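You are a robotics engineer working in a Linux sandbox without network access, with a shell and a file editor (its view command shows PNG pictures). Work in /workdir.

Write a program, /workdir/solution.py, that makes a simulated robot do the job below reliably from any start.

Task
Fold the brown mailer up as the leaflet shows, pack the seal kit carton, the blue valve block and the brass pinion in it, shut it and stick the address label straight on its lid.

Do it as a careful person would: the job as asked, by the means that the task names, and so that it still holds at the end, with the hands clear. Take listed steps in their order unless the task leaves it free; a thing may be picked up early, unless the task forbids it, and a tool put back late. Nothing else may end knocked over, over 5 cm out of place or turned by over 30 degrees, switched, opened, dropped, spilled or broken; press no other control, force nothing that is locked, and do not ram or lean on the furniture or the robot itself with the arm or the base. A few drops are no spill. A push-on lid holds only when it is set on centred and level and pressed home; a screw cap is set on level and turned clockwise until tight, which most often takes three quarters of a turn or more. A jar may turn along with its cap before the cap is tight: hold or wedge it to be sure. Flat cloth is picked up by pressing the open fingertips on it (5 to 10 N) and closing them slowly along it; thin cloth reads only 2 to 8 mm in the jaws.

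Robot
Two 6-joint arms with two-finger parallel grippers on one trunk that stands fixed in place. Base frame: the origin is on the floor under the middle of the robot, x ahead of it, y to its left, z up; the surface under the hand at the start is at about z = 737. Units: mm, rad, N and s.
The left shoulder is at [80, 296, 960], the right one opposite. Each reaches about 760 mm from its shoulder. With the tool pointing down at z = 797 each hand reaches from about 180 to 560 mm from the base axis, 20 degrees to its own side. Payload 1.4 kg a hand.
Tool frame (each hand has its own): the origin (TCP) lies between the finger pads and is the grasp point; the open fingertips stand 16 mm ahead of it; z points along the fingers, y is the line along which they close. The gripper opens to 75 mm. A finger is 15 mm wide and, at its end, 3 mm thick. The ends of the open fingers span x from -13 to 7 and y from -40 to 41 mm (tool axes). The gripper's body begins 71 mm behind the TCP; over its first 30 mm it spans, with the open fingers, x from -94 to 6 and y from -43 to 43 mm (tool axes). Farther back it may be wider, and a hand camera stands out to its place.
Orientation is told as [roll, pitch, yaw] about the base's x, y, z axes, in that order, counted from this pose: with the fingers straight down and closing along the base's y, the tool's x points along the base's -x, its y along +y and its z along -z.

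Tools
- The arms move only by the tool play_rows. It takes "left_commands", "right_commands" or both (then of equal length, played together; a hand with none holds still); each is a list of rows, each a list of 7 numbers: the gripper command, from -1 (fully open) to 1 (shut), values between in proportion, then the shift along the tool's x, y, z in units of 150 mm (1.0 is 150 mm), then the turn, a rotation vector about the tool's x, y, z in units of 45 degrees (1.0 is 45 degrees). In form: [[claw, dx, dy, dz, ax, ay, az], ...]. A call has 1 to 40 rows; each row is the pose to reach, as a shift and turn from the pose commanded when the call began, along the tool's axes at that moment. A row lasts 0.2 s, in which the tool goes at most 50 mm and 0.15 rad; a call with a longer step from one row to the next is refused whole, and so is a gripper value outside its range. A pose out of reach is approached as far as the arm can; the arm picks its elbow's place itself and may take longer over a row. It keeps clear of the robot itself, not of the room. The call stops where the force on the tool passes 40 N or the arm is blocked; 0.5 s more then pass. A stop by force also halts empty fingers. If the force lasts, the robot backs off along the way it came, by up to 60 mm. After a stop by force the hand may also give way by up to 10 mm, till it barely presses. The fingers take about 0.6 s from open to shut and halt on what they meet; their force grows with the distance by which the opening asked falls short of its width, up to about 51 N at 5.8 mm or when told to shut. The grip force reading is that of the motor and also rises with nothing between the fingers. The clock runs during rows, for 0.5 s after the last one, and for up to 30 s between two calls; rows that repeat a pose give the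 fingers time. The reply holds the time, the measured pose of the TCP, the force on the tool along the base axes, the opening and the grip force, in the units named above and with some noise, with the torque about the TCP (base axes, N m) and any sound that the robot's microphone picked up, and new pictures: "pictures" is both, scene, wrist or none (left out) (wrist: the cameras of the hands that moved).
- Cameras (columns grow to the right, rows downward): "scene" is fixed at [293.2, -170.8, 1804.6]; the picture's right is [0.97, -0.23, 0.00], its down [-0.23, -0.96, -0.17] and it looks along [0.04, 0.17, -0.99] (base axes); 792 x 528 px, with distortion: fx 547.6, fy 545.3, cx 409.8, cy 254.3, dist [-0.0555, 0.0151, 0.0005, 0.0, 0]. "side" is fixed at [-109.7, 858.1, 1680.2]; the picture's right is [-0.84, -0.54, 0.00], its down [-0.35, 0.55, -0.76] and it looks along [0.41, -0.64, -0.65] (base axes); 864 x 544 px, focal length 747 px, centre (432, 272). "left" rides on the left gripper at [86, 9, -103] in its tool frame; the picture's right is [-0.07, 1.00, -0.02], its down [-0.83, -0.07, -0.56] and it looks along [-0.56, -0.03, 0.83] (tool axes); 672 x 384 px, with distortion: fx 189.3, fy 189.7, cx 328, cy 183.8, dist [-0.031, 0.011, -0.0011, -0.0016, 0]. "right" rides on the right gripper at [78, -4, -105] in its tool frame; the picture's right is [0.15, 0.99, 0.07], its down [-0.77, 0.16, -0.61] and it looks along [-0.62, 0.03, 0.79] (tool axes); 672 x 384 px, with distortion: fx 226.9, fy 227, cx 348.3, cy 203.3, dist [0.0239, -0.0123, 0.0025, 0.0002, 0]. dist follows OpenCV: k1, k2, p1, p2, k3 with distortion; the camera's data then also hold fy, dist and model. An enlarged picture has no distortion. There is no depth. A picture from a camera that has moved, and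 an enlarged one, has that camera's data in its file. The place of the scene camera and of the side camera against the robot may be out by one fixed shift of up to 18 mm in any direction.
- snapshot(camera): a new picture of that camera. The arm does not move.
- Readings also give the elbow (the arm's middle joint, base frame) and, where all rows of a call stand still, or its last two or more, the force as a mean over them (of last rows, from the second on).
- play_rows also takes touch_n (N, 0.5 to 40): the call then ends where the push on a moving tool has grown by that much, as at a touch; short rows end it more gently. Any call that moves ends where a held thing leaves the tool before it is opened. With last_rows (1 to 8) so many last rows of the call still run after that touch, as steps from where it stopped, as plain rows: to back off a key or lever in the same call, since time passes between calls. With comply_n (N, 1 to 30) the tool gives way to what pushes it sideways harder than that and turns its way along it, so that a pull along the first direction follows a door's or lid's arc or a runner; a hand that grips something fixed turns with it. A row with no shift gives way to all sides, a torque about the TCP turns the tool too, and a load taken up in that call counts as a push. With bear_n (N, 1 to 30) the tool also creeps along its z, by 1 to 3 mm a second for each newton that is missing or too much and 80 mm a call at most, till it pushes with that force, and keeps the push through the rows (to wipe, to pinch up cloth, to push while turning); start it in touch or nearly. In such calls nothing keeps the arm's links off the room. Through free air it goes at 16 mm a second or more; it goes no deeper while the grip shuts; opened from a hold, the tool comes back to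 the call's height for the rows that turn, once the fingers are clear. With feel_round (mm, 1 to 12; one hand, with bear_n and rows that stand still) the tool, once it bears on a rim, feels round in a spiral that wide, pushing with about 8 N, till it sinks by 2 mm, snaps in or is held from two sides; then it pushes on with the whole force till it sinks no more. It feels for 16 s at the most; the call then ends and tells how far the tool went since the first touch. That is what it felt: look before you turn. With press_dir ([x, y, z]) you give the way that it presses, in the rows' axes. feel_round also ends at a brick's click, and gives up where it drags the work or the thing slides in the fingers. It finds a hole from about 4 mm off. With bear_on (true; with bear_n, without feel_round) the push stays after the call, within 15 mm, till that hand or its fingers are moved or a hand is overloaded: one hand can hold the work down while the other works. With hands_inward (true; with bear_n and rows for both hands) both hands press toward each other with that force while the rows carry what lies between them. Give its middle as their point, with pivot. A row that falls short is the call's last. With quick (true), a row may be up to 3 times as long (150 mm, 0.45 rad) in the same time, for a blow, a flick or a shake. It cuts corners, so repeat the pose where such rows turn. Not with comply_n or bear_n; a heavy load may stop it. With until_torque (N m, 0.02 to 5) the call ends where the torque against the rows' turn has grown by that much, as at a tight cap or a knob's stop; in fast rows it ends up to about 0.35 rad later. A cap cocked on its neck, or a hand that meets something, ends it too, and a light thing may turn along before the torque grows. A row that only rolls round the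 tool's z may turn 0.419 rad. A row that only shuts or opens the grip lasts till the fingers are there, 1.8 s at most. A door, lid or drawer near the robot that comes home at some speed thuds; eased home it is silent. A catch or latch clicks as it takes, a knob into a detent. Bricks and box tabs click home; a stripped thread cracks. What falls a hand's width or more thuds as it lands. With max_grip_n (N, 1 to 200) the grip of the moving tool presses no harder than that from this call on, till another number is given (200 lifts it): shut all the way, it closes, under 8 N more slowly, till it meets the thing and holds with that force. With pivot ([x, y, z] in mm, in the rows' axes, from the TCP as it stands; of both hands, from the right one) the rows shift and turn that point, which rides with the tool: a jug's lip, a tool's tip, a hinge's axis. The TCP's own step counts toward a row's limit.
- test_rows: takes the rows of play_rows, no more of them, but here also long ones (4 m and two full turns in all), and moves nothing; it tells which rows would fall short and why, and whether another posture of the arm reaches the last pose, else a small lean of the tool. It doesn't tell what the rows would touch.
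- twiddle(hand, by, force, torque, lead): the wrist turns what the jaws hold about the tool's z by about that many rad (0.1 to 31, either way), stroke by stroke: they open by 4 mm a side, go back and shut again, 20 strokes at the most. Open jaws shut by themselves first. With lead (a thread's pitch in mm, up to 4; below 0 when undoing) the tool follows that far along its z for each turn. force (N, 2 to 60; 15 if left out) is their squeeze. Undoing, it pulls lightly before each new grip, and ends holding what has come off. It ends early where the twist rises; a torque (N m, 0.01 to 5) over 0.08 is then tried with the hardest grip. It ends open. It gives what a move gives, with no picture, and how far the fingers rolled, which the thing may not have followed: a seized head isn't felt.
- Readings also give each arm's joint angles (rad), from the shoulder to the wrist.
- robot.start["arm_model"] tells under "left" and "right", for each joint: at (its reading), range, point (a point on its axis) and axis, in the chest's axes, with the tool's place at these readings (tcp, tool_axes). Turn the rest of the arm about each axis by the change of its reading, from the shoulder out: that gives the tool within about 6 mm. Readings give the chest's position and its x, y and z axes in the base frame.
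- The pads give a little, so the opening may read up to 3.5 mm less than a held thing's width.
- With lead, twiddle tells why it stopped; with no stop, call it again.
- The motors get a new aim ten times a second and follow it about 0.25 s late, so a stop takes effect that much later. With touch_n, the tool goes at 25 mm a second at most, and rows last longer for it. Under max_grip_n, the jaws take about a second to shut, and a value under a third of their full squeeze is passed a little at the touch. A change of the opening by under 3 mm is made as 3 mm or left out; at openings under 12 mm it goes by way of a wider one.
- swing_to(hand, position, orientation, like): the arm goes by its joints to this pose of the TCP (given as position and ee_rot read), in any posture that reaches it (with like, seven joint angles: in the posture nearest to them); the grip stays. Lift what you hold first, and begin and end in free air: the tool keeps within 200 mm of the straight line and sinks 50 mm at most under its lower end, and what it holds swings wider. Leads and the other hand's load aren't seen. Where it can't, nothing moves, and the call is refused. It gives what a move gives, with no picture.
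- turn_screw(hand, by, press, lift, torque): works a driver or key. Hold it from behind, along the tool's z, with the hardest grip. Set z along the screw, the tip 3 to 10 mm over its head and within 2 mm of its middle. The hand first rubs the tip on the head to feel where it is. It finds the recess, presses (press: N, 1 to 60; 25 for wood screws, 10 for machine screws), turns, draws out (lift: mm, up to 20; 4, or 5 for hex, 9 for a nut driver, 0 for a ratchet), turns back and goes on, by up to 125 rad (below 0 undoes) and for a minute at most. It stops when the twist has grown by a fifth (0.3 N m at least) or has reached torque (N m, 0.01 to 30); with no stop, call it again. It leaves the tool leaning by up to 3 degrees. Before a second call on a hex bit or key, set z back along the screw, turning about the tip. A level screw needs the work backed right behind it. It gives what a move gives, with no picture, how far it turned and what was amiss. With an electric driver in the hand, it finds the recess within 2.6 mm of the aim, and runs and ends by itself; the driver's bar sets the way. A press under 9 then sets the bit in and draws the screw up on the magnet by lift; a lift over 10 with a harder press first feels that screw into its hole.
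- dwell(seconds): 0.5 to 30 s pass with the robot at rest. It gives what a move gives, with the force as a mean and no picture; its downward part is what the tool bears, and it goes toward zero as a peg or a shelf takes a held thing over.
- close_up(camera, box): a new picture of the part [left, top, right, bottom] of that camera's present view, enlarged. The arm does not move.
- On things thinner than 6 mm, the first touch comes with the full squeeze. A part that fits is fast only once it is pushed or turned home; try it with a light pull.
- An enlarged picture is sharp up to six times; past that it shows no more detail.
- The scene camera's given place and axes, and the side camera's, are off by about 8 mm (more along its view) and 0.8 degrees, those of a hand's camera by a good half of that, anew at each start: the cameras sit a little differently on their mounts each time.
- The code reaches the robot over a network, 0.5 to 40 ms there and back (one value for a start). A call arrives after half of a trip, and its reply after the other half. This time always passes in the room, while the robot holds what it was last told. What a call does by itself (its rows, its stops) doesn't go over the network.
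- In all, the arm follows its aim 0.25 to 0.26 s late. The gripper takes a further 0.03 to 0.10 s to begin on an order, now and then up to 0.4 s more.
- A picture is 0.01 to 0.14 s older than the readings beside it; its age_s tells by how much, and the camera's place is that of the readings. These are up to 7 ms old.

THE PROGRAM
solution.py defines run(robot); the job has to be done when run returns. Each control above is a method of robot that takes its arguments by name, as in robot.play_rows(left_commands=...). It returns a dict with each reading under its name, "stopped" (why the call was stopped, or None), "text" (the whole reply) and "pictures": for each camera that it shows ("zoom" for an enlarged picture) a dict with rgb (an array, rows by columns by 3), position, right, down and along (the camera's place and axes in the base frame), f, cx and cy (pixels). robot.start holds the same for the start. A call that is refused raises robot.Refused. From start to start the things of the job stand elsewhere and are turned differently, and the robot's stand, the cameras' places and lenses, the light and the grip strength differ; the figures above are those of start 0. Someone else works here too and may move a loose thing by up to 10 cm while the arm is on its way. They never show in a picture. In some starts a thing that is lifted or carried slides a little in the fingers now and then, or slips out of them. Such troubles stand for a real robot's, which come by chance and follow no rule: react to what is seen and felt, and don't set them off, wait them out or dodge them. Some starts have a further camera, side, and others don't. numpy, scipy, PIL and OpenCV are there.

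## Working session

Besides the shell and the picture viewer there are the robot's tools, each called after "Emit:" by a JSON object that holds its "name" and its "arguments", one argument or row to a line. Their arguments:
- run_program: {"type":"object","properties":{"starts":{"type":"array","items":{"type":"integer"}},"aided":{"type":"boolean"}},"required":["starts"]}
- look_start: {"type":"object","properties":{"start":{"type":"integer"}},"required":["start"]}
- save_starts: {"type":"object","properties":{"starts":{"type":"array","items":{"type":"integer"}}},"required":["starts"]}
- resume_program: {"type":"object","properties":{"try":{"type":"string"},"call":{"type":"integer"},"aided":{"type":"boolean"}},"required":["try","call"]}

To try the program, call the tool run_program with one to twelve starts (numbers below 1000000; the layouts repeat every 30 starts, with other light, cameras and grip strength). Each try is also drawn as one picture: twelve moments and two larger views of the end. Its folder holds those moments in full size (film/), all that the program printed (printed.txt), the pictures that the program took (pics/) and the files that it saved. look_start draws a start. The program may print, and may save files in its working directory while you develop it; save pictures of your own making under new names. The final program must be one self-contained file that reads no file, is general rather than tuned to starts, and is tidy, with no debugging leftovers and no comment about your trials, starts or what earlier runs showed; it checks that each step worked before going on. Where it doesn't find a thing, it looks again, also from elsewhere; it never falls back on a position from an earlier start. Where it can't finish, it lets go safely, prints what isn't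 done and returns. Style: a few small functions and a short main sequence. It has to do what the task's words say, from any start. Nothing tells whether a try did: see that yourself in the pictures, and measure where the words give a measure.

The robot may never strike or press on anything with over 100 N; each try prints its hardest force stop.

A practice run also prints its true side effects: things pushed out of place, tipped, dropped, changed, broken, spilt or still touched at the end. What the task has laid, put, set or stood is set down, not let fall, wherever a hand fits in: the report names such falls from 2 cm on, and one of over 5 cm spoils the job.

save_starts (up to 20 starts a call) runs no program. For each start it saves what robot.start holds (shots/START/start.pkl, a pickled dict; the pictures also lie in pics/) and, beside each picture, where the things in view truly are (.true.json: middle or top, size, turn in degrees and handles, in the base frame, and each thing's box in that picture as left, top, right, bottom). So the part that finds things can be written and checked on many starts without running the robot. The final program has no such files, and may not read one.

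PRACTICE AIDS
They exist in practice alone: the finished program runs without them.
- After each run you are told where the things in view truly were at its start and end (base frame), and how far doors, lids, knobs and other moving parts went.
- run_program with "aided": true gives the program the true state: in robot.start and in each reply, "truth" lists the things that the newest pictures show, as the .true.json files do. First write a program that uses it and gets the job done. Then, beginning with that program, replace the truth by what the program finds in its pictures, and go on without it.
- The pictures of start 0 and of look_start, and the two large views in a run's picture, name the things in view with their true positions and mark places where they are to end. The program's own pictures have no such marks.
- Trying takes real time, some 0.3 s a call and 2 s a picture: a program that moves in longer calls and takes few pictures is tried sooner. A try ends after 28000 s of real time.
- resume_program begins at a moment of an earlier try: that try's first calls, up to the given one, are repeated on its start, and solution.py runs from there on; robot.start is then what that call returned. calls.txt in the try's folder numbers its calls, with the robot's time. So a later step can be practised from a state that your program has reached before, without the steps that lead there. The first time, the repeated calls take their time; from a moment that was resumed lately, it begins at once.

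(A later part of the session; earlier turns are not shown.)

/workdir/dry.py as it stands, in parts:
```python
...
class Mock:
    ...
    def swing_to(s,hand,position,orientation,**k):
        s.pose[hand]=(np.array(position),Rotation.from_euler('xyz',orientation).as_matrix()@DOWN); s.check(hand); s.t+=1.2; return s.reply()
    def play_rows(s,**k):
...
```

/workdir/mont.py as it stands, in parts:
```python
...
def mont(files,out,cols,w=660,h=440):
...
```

```bash
cd /workdir && mkdir -p old && cp -r src old/src1 && cat > src/kin.py <<'EOF'
import cv2
import numpy as np
from scipy import ndimage
from scipy.spatial.transform import Rotation

X, Y, Z = np.eye(3)
LEVEL = X + Y


class Failed(Exception):
    """A step could not be done."""


# ---------------------------------------------------------------- geometry

def vec(*a):
    return np.array(a, float)


def unit(v):
    return np.asarray(v) / np.linalg.norm(v, axis=-1, keepdims=True)


def spin(degrees):
    """The matrix of a rotation vector given in degrees."""
    return cv2.Rodrigues(np.radians(degrees))[0]


def toward(a, b, degrees):
    """The direction that lies so many degrees from a toward b."""
    return a * np.cos(np.radians(degrees)) + b * np.sin(np.radians(degrees))


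def attitude(pointing, camera_side):
    """Tool axes with the fingers along `pointing` and the hand camera toward `camera_side`."""
    z = unit(pointing)
    y = unit(np.cross(z, camera_side))
    return np.column_stack([np.cross(y, z), y, z])


# ---------------------------------------------------------------- arms

DOWN = attitude(-Z, -X)
TIP = vec(-2, 0, 16)
STIFFNESS = vec(1400, 1400, 1400, 175, 175, 175)  # N mm for each degree
JOINT_RANGE = np.array([[-148, 173], [-88, 118], [2, 175], [-88, 88], [-88, 88], [-118, 118]])


def joints(sign, p, R):
    """Joint angles in degrees that put the fingertips at this pose; sign is 1 for the left arm, -1 for the right."""
    w = p - R @ (TIP + (44, 0, 166.3)) - (60, 300 * sign, 960)
    pan = np.arctan2(w[1], w[0])
    out, across = vec(np.cos(pan), np.sin(pan), 0), vec(-np.sin(pan), np.cos(pan), 0)
    pitch = np.arctan2(-R[2, 2], R[:, 2] @ out)
    r, h = w @ out - 20 - 74 * np.cos(pitch), w[2] + 74 * np.sin(pitch)
    upper, fore, d = 264, np.hypot(245, 60), np.clip(np.hypot(r, h), 20, 516.2)
    shoulder = np.arctan2(r, h) - np.arccos((upper ** 2 + d ** 2 - fore ** 2) / (2 * upper * d))
    elbow = np.pi - np.arccos((upper ** 2 + fore ** 2 - d ** 2) / (2 * upper * fore)) + np.arctan2(60, 245)
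    under = -np.sin(pitch) * out - np.cos(pitch) * Z
    roll = np.arctan2(-under @ R[:, 1], under @ R[:, 0])
    return np.degrees([pan, shoulder, elbow, pitch - shoulder - elbow + np.pi / 2, np.arcsin(R[:, 2] @ across), roll])


def chain(sign, q):
    """A point on each joint's axis, and the axes."""
    pan = spin(q[0] * Z)
    upper, fore, wrist = (pan @ spin(a * Y) for a in np.cumsum(q[1:4]) - (0, 90, 90))
    links = [(60, 300 * sign, 960), pan @ (20, 0, 0), upper @ (0, 0, 264), fore @ (245, 0, 60), wrist @ (74, 0, 0), 0 * X]
    return np.cumsum(links, axis=0), np.array([Z, pan @ Y, pan @ Y, pan @ Y, wrist @ Z, wrist @ spin(q[4] * Z) @ X])


def bent(sign, p, R, bends):
    """Where a pose of the fingertips gets to when the joints turn on by `bends`."""
    points, axes = chain(sign, joints(sign, p, R))
    for point, axis, bend in zip(points[::-1], axes[::-1], bends[::-1]):
        turn = spin(axis * bend)
        p, R = point + turn @ (p - point), turn @ R
    return p, R


def leeway(sign, p, R):
    """Degrees that the joints have left at this pose; below zero it is out of reach."""
    q = joints(sign, p, R)
    return min(*(q - JOINT_RANGE[:, 0]), *(JOINT_RANGE[:, 1] - q), q[2] - 24)
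EOF
cat > src/motion.py <<'EOF'


def to(p=None, R=None, gap=None, force=0 * X, speed=150, wait=0):
    """A waypoint of the fingertips and the force they press with there; a pose or gap left out stays."""
    return p, R, gap, force, speed, wait


class Hand:
    """One arm. `at` and `axes` tell where its fingertips are; `p`, `R`, `gap` and `push` what they were told."""

    def __init__(self, side, reading):
        self.side, self.sign = side, 1 if side == "left" else -1
        self.error = np.zeros(17)  # joint zeros, shift and tilt of the shoulder, shift and turn of the camera
        self.read(reading)
        self.gap = self.width
        self.relax()

    def read(self, reading):
        R = Rotation.from_euler("xyz", reading[self.side + "_ee_rot"]).as_matrix() @ DOWN
        self.reading = reading[self.side + "_position"] + R @ TIP, R
        self.width = reading[self.side + "_grip_width"]

    def relax(self):
        self.aim, self.push = self.reading, 0 * X
        self.p, self.R = self.true(*self.aim)

    @property
    def at(self):
        return self.true(*self.reading)[0]

    @property
    def axes(self):
        return self.true(*self.reading)[1]

    def true(self, p, R):
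        """The true pose that goes with one read from the motors."""
        p, R = bent(self.sign, p, R, self.error[:6])
        shoulder, tilt = vec(60, 300 * self.sign, 960), spin([*self.error[9:11], 0])
        return shoulder + self.error[6:9] + tilt @ (p - shoulder), tilt @ R

    def aim_for(self, p, R, force):
        """The pose to tell the motors, so that the soft joints press with `force` at the true pose (p, R)."""
        shoulder, tilt = vec(60, 300 * self.sign, 960), spin([*self.error[9:11], 0])
        p, R = shoulder + (p - shoulder - self.error[6:9]) @ tilt, tilt.T @ R
        points, axes = chain(self.sign, joints(self.sign, p, R))
        return bent(self.sign, p, R, np.cross(axes, p - points) @ force / STIFFNESS - self.error[:6])

    def steps(self, waypoints):
        """One (place, axes, gap, force) for each row along the waypoints."""
        steps = [(self.p, self.R, self.gap, self.push)]
        for *goal, speed, wait in waypoints:
            p, R, gap, force = steps[-1]
            p1, R1, gap1, force1 = (old if new is None else new for old, new in zip(steps[-1], goal))
            turn = Rotation.from_matrix(R.T @ R1).as_rotvec(degrees=True)
            strain = np.linalg.norm((force1 - force) * (1, 1, 0.4))
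            count = max((np.linalg.norm(p1 - p) + 3 * strain) / (0.2 * speed),
                        np.linalg.norm(turn) / 7 + strain / 3, abs(gap1 - gap) / 25, 1)
            for k in np.linspace(0, 1, int(np.ceil(count)) + 1)[1:]:
                steps.append((p + (p1 - p) * k, R @ spin(turn * k), gap + (gap1 - gap) * k, force + (force1 - force) * k))
            steps += steps[-1:] * round(wait / 0.2)
        return steps[1:]

    def row(self, p, R, gap, force):
        (p0, R0), (p, R) = self.aim, self.aim_for(p, R, force)
        shift = (p - R @ TIP - p0 + R0 @ TIP) @ R0 / 150
        turn = Rotation.from_matrix(R0.T @ R).as_rotvec(degrees=True) / 45
        return [float(v) for v in (np.clip(1 - gap / 37.5, -1, 1), *shift, *turn)]


class Arms:
    def __init__(self, robot):
        self.robot, self.heard = robot, ""
        self.left, self.right = self.hands = [Hand(side, robot.start) for side in ("left", "right")]

    def note(self, reply):
        self.heard += reply["text"]
        for hand in self.hands:
            hand.read(reply)
        if reply["stopped"] or "out of reach" in reply["text"]:
            for hand in self.hands:
                hand.relax()
            raise Failed(reply["stopped"] or "a pose was out of reach")

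    def swing(self, hand, p, R):
        """Goes through free air by the joints."""
        place, axes = aim = hand.aim_for(p, R, 0 * X)
        angles = Rotation.from_matrix(axes @ DOWN).as_euler("xyz")
        self.note(self.robot.swing_to(hand=hand.side, position=(place - axes @ TIP).tolist(), orientation=angles.tolist()))
        hand.p, hand.R, hand.push, hand.aim = p, R, 0 * X, aim

    def move(self, paths, **options):
        """Plays {hand: waypoints} together."""
        steps = {hand: hand.steps(path) for hand, path in paths.items()}
        count = max(map(len, steps.values()))
        for first in range(0, count, 40):
            part = {hand: (s + s[-1:] * (count - len(s)))[first:first + 40] for hand, s in steps.items()}
            reply = self.robot.play_rows(**{h.side + "_commands": [h.row(*step) for step in s] for h, s in part.items()}, **options)
            for hand, s in part.items():
                hand.p, hand.R, hand.gap, hand.push = s[-1]
                hand.aim = hand.aim_for(hand.p, hand.R, hand.push)
            self.note(reply)

    def go(self, hand, *waypoints, **options):
        self.move({hand: waypoints}, **options)

    def settle(self, hand):
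        """Makes up for what friction keeps a free hand short of its goal, and returns that much."""
        short = hand.p - hand.at
        self.go(hand, to(hand.p + short))
        return short
EOF
cat > src/model.py <<'EOF'


# ---------------------------------------------------------------- the mailer

def blank():
    """The panels of the flat blank: name -> (parent, the way it lies from its crease, crease, outline).
    x runs from the middle of the floor toward the lid, y to the left."""
    def across(*half):
        return np.array(half + tuple((x, -y) for x, y in half[::-1]))

    def along(*half):
        return np.array(half + tuple((-x, y) for x, y in half[::-1]))

    panels = {"floor": (None, X, 0, across((-66.5, 108.3), (66.5, 108.3))),
              "front": ("floor", -X, 66.5, across((-138.4, 105), (-66.5, 105))),
              "back": ("floor", X, 66.5, across((66.5, 105), (139.4, 105))),
              "lid": ("back", X, 139.4, across((139.4, 97), (268.5, 97))),
              "tuck": ("lid", X, 268.5, across((268.5, 92.3), (315.6, 92.3), (329.7, 85.8), (335.6, 72.5)))}
    ear = np.array([(69.5, 105), (69.5, 166.6), (120.8, 166.6), (134.3, 141.5), (136.7, 105)])
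    wing = np.array([(141.5, 97), (146.6, 114.9), (157, 130.4), (175.8, 147), (196.7, 160.3), (239.6, 160.3), (262, 97)])
    for side, s in ("left", 1), ("right", -1):
        panels[side + " front ear"] = "front", s * Y, 105, ear * (-1, s)
        panels[side + " back ear"] = "back", s * Y, 105, ear * (1, s)
        panels[side + " wing"] = "lid", s * Y, 97, wing * (1, s)
        panels[side + " outer"] = "floor", s * Y, 108.3, along((67.4, 108.3), (67.4, 181.3)) * (1, s)
        panels[side + " top"] = side + " outer", s * Y, 181.3, along((63.6, 181.3), (63.4, 188)) * (1, s)
        panels[side + " inner"] = side + " top", s * Y, 188, along((63.4, 188), (60.5, 258.4)) * (1, s)
    return panels


PANELS = blank()


class Mailer:
    """Where the mailer lies (x, y, the table's height, heading) and how far each crease is folded."""

    def __init__(self, *pose):
        self.pose = vec(*pose)
        self.fold = {name: np.zeros(1) for name in PANELS}

    @property
    def R(self):
        return spin(self.pose[3] * Z)

    def __call__(self, *p):
        """From the mailer's axes to the robot's."""
        return self.pose[:3] + np.squeeze(p) @ self.R.T

    def local(self, p):
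        return (p - self.pose[:3]) @ self.R

    def frames(self):
        """For each panel the axes and the origin that carry it from the flat blank to its place."""
        frames = {None: (self.R, self(0, 0, 1.5))}
        for name, (parent, out, crease, _) in PANELS.items():
            R, origin = frames[parent]
            turned = R @ spin(vec(out[1], -out[0], 0) * self.fold[name])
            frames[name] = turned, origin + (R - turned) @ out * crease
        return frames

    def faces(self):
        """Each panel's corners and normal."""
        frames = self.frames()
        return [(frames[name][1] + panel[3] @ frames[name][0].T[:2], frames[name][0][:, 2]) for name, panel in PANELS.items()]


def covered(faces, eye, points):
    """Which rays from the eye through these points meet one of the faces."""
    hit = np.zeros(len(points), bool)
    for corners, normal in faces:
        depth = (corners[0] - eye) @ normal / ((points - eye) @ normal + 1e-9)
        inward = np.cross(normal, np.roll(corners, -1, 0) - corners)
        sides = (eye + (points - eye) * depth[:, None]) @ inward.T - (corners * inward).sum(1)
        hit |= (depth > 0) & ((sides >= 0).all(1) | (sides <= 0).all(1))
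    return hit


def silhouette(faces, eye, thickness):
    """Points of the faces' edges that stand against the background, as weights of the corners;
    also the shift from the middle of the card to its skin, and the directions along and out of the edges."""
    corners = np.vstack([c for c, _ in faces])
    rows, first, pick = [], 0, np.eye(len(corners))
    for face, normal in faces:
        for i in range(len(face)):
            a, b = first + i, first + (i + 1) % len(face)
            edge = corners[b] - corners[a]
            out = unit(np.cross(edge, corners[a] - eye))
            out *= np.sign(out @ (corners[a] - face.mean(0)))
            rest = normal * np.sign(normal @ out) * thickness / 2, unit(edge), out
            for k in np.linspace(0, 1, int(np.linalg.norm(edge) / 4) + 2)[1:-1]:
                rows.append((pick[a] * (1 - k) + pick[b] * k, *rest))
        first += len(face)
    weights, skin, along, out = map(np.array, zip(*rows))
    points = weights @ corners
    free = ~covered(faces, eye, points + out) & ~covered(faces, eye, points + 4 * out)
    return weights[free], skin[free], along[free], out[free]
EOF
cat > src/vision.py <<'EOF'


# ---------------------------------------------------------------- seeing

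ARM_SPREAD = vec(1, 1, 1, 3, 3, 3, 10, 5, 3, 0.8, 0.8, 4, 4, 4, 0.3, 0.3, 0.3)
SCENE_SPREAD = vec(10, 10, 12, 0.6, 0.6, 0.6)


class View:
    """A picture. Its camera's place is put right by `error`, which may get better known later."""

    def __init__(self, picture, error, hand=None):
        self.data, self.error, self.hand, self.reading = picture, error, hand, hand and hand.reading
        self.rgb = cv2.GaussianBlur(picture["rgb"].astype("f"), (0, 0), 0.8)
        self.light = self.rgb.mean(2)
        self.brown = (self.rgb[..., 0] - self.rgb[..., 2]) / (self.light + 20)

    def camera(self):
        eye, axes = self.data["position"], np.column_stack([self.data[k] for k in ("right", "down", "along")])
        if not self.hand:
            return eye + self.error[:3], spin(self.error[3:]) @ axes
        (p0, R0), (p, R) = self.reading, self.hand.true(*self.reading)
        return p + R @ ((eye - p0) @ R0 + self.error[11:14]), R @ spin(self.error[14:]) @ R0.T @ axes

    def pixels(self, points):
        (eye, axes), lens = self.camera(), self.data
        d = (points - eye) @ axes
        x, y = np.moveaxis(d[..., :2] / np.maximum(d[..., 2:], 1), -1, 0).clip(-9, 9)
        r, (k1, k2, p1, p2, k3) = np.minimum(x * x + y * y, 6), lens.get("dist", np.zeros(5))
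        bulge = 1 + r * (k1 + r * (k2 + r * k3))
        return np.stack([lens["cx"] + lens["f"] * (x * bulge + 2 * p1 * x * y + p2 * (r + 2 * x * x)),
                         lens["cy"] + lens.get("fy", lens["f"]) * (y * bulge + p1 * (r + 2 * y * y) + 2 * p2 * x * y)], -1)


def sample(image, pixels):
    return cv2.remap(image, pixels.astype("f"), None, cv2.INTER_LINEAR, borderValue=(np.nan,) * 3)


def match_edges(view, thing, reach):
    """Pairs the thing's silhouette with the edges that the picture shows within `reach` pixels of it.
    Returns a function of the thing's corners that tells by how many pixels each pair misses."""
    faces = thing.faces()
    weights, skin, along, out = silhouette(faces, view.camera()[0], 2)
    points = weights @ np.vstack([c for c, _ in faces]) + skin
    here, ahead, outside = view.pixels(np.array([points, points + along, points + out]))
    normal = unit((ahead - here)[:, ::-1] * (1, -1) + 1e-9)
    normal *= np.sign((normal * (outside - here)).sum(1))[:, None]
    offsets = np.arange(-reach - 3, reach + 3.1, 0.5)
    lines = here[:, None] + offsets[:, None] * normal[:, None]
    tone, light = sample(view.brown, lines), sample(view.light, lines)
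    step = np.nan_to_num((tone[:, 4:-8] - tone[:, 8:-4]) * (tone[:, :-12] > 0.25) * (light[:, 12:] > 0.45 * light[:, :-12]))
    found = step.max(1) > 0.07
    goal = (here * normal).sum(1) + offsets[6:-6][step.argmax(1)]
    return lambda corners: ((view.pixels(weights @ corners + skin) * normal).sum(1) - goal)[found]


def align(views, thing, unknowns, reach=24):
    """Tunes the unknowns, given as (array, spread), until the thing's silhouette fits the pictures.
    Returns how many points of it lie on an edge in the end."""
    spread = np.concatenate([np.broadcast_to(s, len(a)) for a, s in unknowns])
    start = np.concatenate([a for a, _ in unknowns])

    def misses(change):
        values = iter(start + change * spread)
        for array, _ in unknowns:
            array[:] = [next(values) for _ in array]
        corners = np.vstack([c for c, _ in thing.faces()])
        return np.concatenate([match(corners) for match in matches])

    change, nudges = np.zeros(len(start)), np.eye(len(start))
    for width in np.geomspace(reach, 3, 7).round():
        matches = [match_edges(view, thing, width) for view in views]
        miss = misses(change)
        slope = np.column_stack([misses(change + 0.01 * nudge) - miss for nudge in nudges]) / 0.01
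        step = 0 * change
        for _ in range(6):
            weighted = slope.T / (1 + ((miss + slope @ step) * 4 / width) ** 2) / width
            step = -np.linalg.solve(weighted @ slope + nudges, weighted @ miss + change)
        change += step
        miss = misses(change)
    return (abs(miss) < 1.5).sum()
EOF
cat > t.py <<'EOF'
import pickle,time,mont
for f in 'kin motion model vision'.split(): exec(open(f'src/{f}.py').read())
np.set_printoptions(precision=1, suppress=True, linewidth=200)
ims=[]
for n in (0,3,2,7):
    D=pickle.load(open(f'runs/017_start{n}/d.pkl','rb')); st=pickle.load(open(f'shots/{n}/start.pkl','rb'))
    H={s:Hand(s,st) for s in('left','right')}; box=Mailer(*D['B'][0],D['B'][1]); t0=box.pose.copy(); box.pose+=[12,-12,8,2]; V=[]
    for d in D['data']:
        h=H[d['side']]; h.reading=(d['at'],d['axes']); V.append(View(d['cam'],h.error,h))
    se=np.zeros(6); S=View(D['zs'][0],se); t=time.time()
    k=align(V+[S],box,[(box.pose,vec(30,30,10,5)),(se,SCENE_SPREAD)]+[(h.error,ARM_SPREAD) for h in H.values()],40)
    print(n,k,round(time.time()-t,1),box.pose-t0,se); 
    for h in H.values():
        print('  ',h.error); v=[v for v in V if v.hand is h][4]; p,R=h.true(*v.reading)
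        P=np.array([p+R@vec(x,s*y,z) for s in(1,-1) for x,y,z in [(2,37.5,0),(2,40,0),(-2,37.5,0),(8,37.5,-16),(8,37.5,-40)]]); u=v.pixels(P); c=(u.mean(0)-[80,35]).astype(int)
        im=cv2.resize(v.data['rgb'][c[1]:c[1]+70,c[0]:c[0]+160,::-1],None,fx=5,fy=5,interpolation=2)
        for q in u: cv2.circle(im,tuple(((q-c+.5)*5).astype(int).tolist()),2,(0,255,0),-1)
        ims.append(im)
mont.mont(ims,'pics/m.png',2,800,350)
EOF
python3 t.py
```

```text
0 5697 4.6 [11.4 -0.2  0.4 -0.8] [-5.3 -1.  -9.4 -0.3 -0.2 -0.1]
   [-0.4  0.6 -0.3 -4.3  0.1  0.5 -6.5 -2.2  0.9  0.5 -0.6  3.6 -3.5 -1.  -0.1 -0.1  0.1]
   [-0.1  0.8  0.   0.5 -0.7  0.7 12.1  2.3  0.3 -0.3 -0.8 -5.8 -3.5  0.2 -0.2 -0.3  0.1]
3 5666 4.2 [ 6.9 -0.1  1.6  0. ] [-12.2  -1.7 -27.8  -0.   -0.2   0.4]
   [ 0.1  1.1 -0.1  1.3 -0.1  2.9 11.7 -5.2 -0.7  0.5 -1.2 -2.8  3.7  2.3 -0.2  0.2 -0. ]
   [-0.6  1.2 -0.2 -2.   0.8  0.1 -1.3  5.4  3.  -0.4 -0.9  0.6 -7.6  3.9  0.1 -0.7  0.1]
2 5275 4.1 [6.1 2.1 3.5 0.5] [ 5.2  8.6 -7.8 -0.5 -0.6  0.1]
   [ 0.4 -0.   0.2  0.7 -0.6  2.3  5.6 -3.7 -1.5  0.6 -0.9 -3.3  3.   5.4 -0.1 -0.1 -0. ]
   [  0.    0.9  -0.7  -3.6   0.4   2.5 -11.2   1.4   2.4  -0.7  -1.    2.9   1.3   1.8   0.1  -0.5   0. ]
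7 6141 4.6 [-12.5  -2.5   3.4  -0. ] [  1.7  -5.9 -16.   -0.2  -0.3   0. ]
   [ 0.1  1.   0.4  2.1 -2.9  4.  -0.9  0.9  0.8  0.3 -1.2  1.   1.8 -8.2 -0.4 -0.1 -0. ]
   [-0.1  0.2  0.6  2.2 -0.  -0.2 -0.2  0.3  0.6 -0.3 -0.5  3.  -3.8 -0.7 -0.4 -0.4  0. ]
```

View /workdir/pics/m.png

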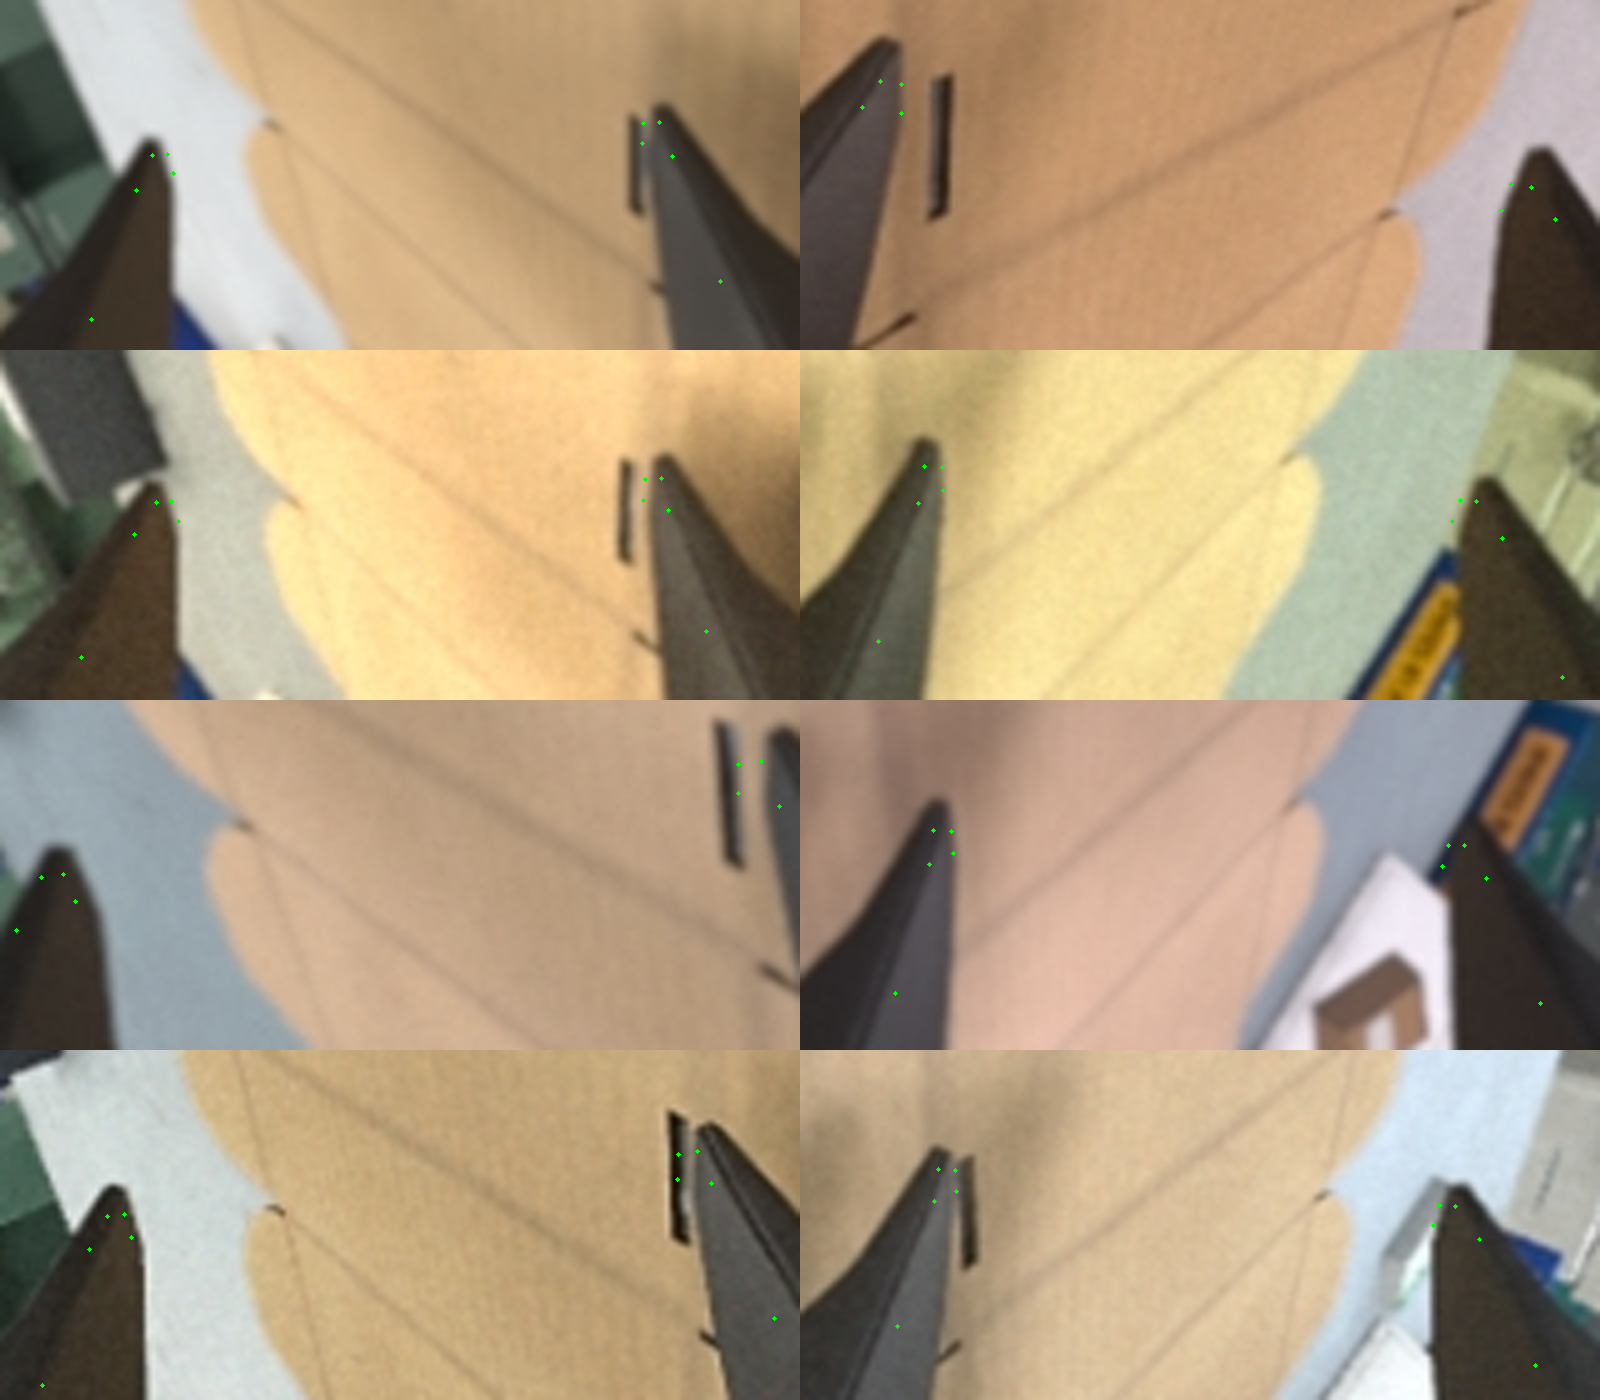

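```bash
cd /workdir && python3 - <<'EOF'
s=open('src/vision.py').read()
s=s.replace('''    step = np.nan_to_num((tone[:, 4:-8] - tone[:, 8:-4]) * (tone[:, :-12] > 0.25) * (light[:, 12:] > 0.45 * light[:, :-12]))
''','''    card = tone[:, :-12] > np.nanpercentile(np.append(tone[:, 0], 0.4), 65) - 0.15
    step = np.nan_to_num((tone[:, 4:-8] - tone[:, 8:-4]) * card * (light[:, 12:] > 0.45 * light[:, :-12]))
''')
s=s.replace('''def align(views, thing, unknowns, reach=24):''','''def match_fingertips(views):
    """The same for a hand's open fingertips: they are what stays dark in all of its pictures."""
    view, light = views[0], np.max([v.light for v in views], axis=0)

    def tips(back=0):
        p, R = view.hand.true(*view.reading)
        return view.pixels(p + np.array([(TX, TY, -back), (TX, -TY, -back)]) @ R.T)

    seen = []
    for tip, root in zip(tips(), tips(20)):
        near = tip + np.moveaxis(np.mgrid[-22:22:0.25, -22:22:0.25], 0, -1)
        patch = sample(light, near)
        dark = near[patch < np.percentile(patch, (3, 50)).mean()]
        ahead = dark @ unit(tip - root)
        seen.append(dark[ahead > ahead.max() - 2].mean(0))
    return lambda corners: np.tile((tips() - seen).ravel(), 100)


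def align(views, thing, unknowns, reach=24, also=()):''')
s=s.replace("for view in views]\n        miss","for view in views] + list(also)\n        miss")
s=s.replace("** 2) / width\n","** 2) / (WT * width)\n")
open('src/vision.py','w').write(s)
EOF
cat > t.py <<'EOF'
import pickle,time,mont,sys
for f in 'kin motion model vision'.split(): exec(open(f'src/{f}.py').read())
np.set_printoptions(precision=1, suppress=True, linewidth=200)
TX,TY,WT=map(float,sys.argv[1:4])
for n in (0,3,2,7):
    D=pickle.load(open(f'runs/017_start{n}/d.pkl','rb')); st=pickle.load(open(f'shots/{n}/start.pkl','rb')); res=[]
    for tips in (0,1):
        H={s:Hand(s,st) for s in('left','right')}; box=Mailer(*D['B'][0],D['B'][1]); t0=box.pose.copy(); box.pose+=[12,-12,8,2]; V=[]
        for d in D['data']:
            h=H[d['side']]; h.reading=(d['at'],d['axes']); V.append(View(d['cam'],h.error,h))
        se=np.zeros(6); S=View(D['zs'][0],se); t=time.time()
        M=[match_fingertips([v for v in V if v.hand is h]) for h in H.values()]
        k=align(V+[S],box,[(box.pose,vec(30,30,10,5)),(se,SCENE_SPREAD)]+[(h.error,ARM_SPREAD) for h in H.values()],40,M*tips)
        res.append(np.array([h.error[11:14] for h in H.values()]))
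        print(n,k,box.pose-t0,*[m(0)[:4] for m in M])
    print('   dcam',*(res[1]-res[0]))
EOF
python3 t.py 6 39 10
```

```text
0 5628 [ 9.8 -0.1  1.6 -0.8] [-2.1 -1.2 -0.6 -1.9] [-0.9  0.4 -0.2  1.1]
0 6441 [ 9.7 -0.7  1.  -0.8] [-0.7  0.2  0.2 -0.5] [-0.1 -0.1  0.1  0.3]
   dcam [ 0.5 -0.8  1.5] [-0.7 -0.3  0.2]
3 5672 [3.6 0.2 2.6 0.1] [-1.6  0.8  0.6 -0. ] [-1.6 -0.8  0.2 -0.7]
3 6487 [4.1 0.1 2.4 0.1] [-1.4  0.4  0.2 -0.3] [-0.4 -0.1  0.3  0. ]
   dcam [-0.8  0.   0.4] [-0.6 -0.4  1.5]
2 5378 [5.2 2.5 4.4 0.5] [-3.6 -0.5 -2.4 -0.9] [-3.1 -0.5 -1.4  0.3]
2 6166 [5.8 1.6 3.4 0.5] [-0.3  0.1  0.1 -0.1] [-0.3 -0.3  0.1  0.2]
   dcam [ 0.2 -1.6  0.9] [-1.2 -1.7  1.6]
7 6219 [-12.9  -2.6   3.6  -0. ] [-4.1 -0.8 -3.9  0.1] [-0.  -0.7  0.6 -1.2]
7 6882 [-13.1  -2.9   3.1  -0. ] [-0.3 -0.1 -0.1  0.3] [-0.1  0.1  0.2 -0.3]
   dcam [ 1.  -2.6 -0.2] [0.4 0.2 0.8]
```

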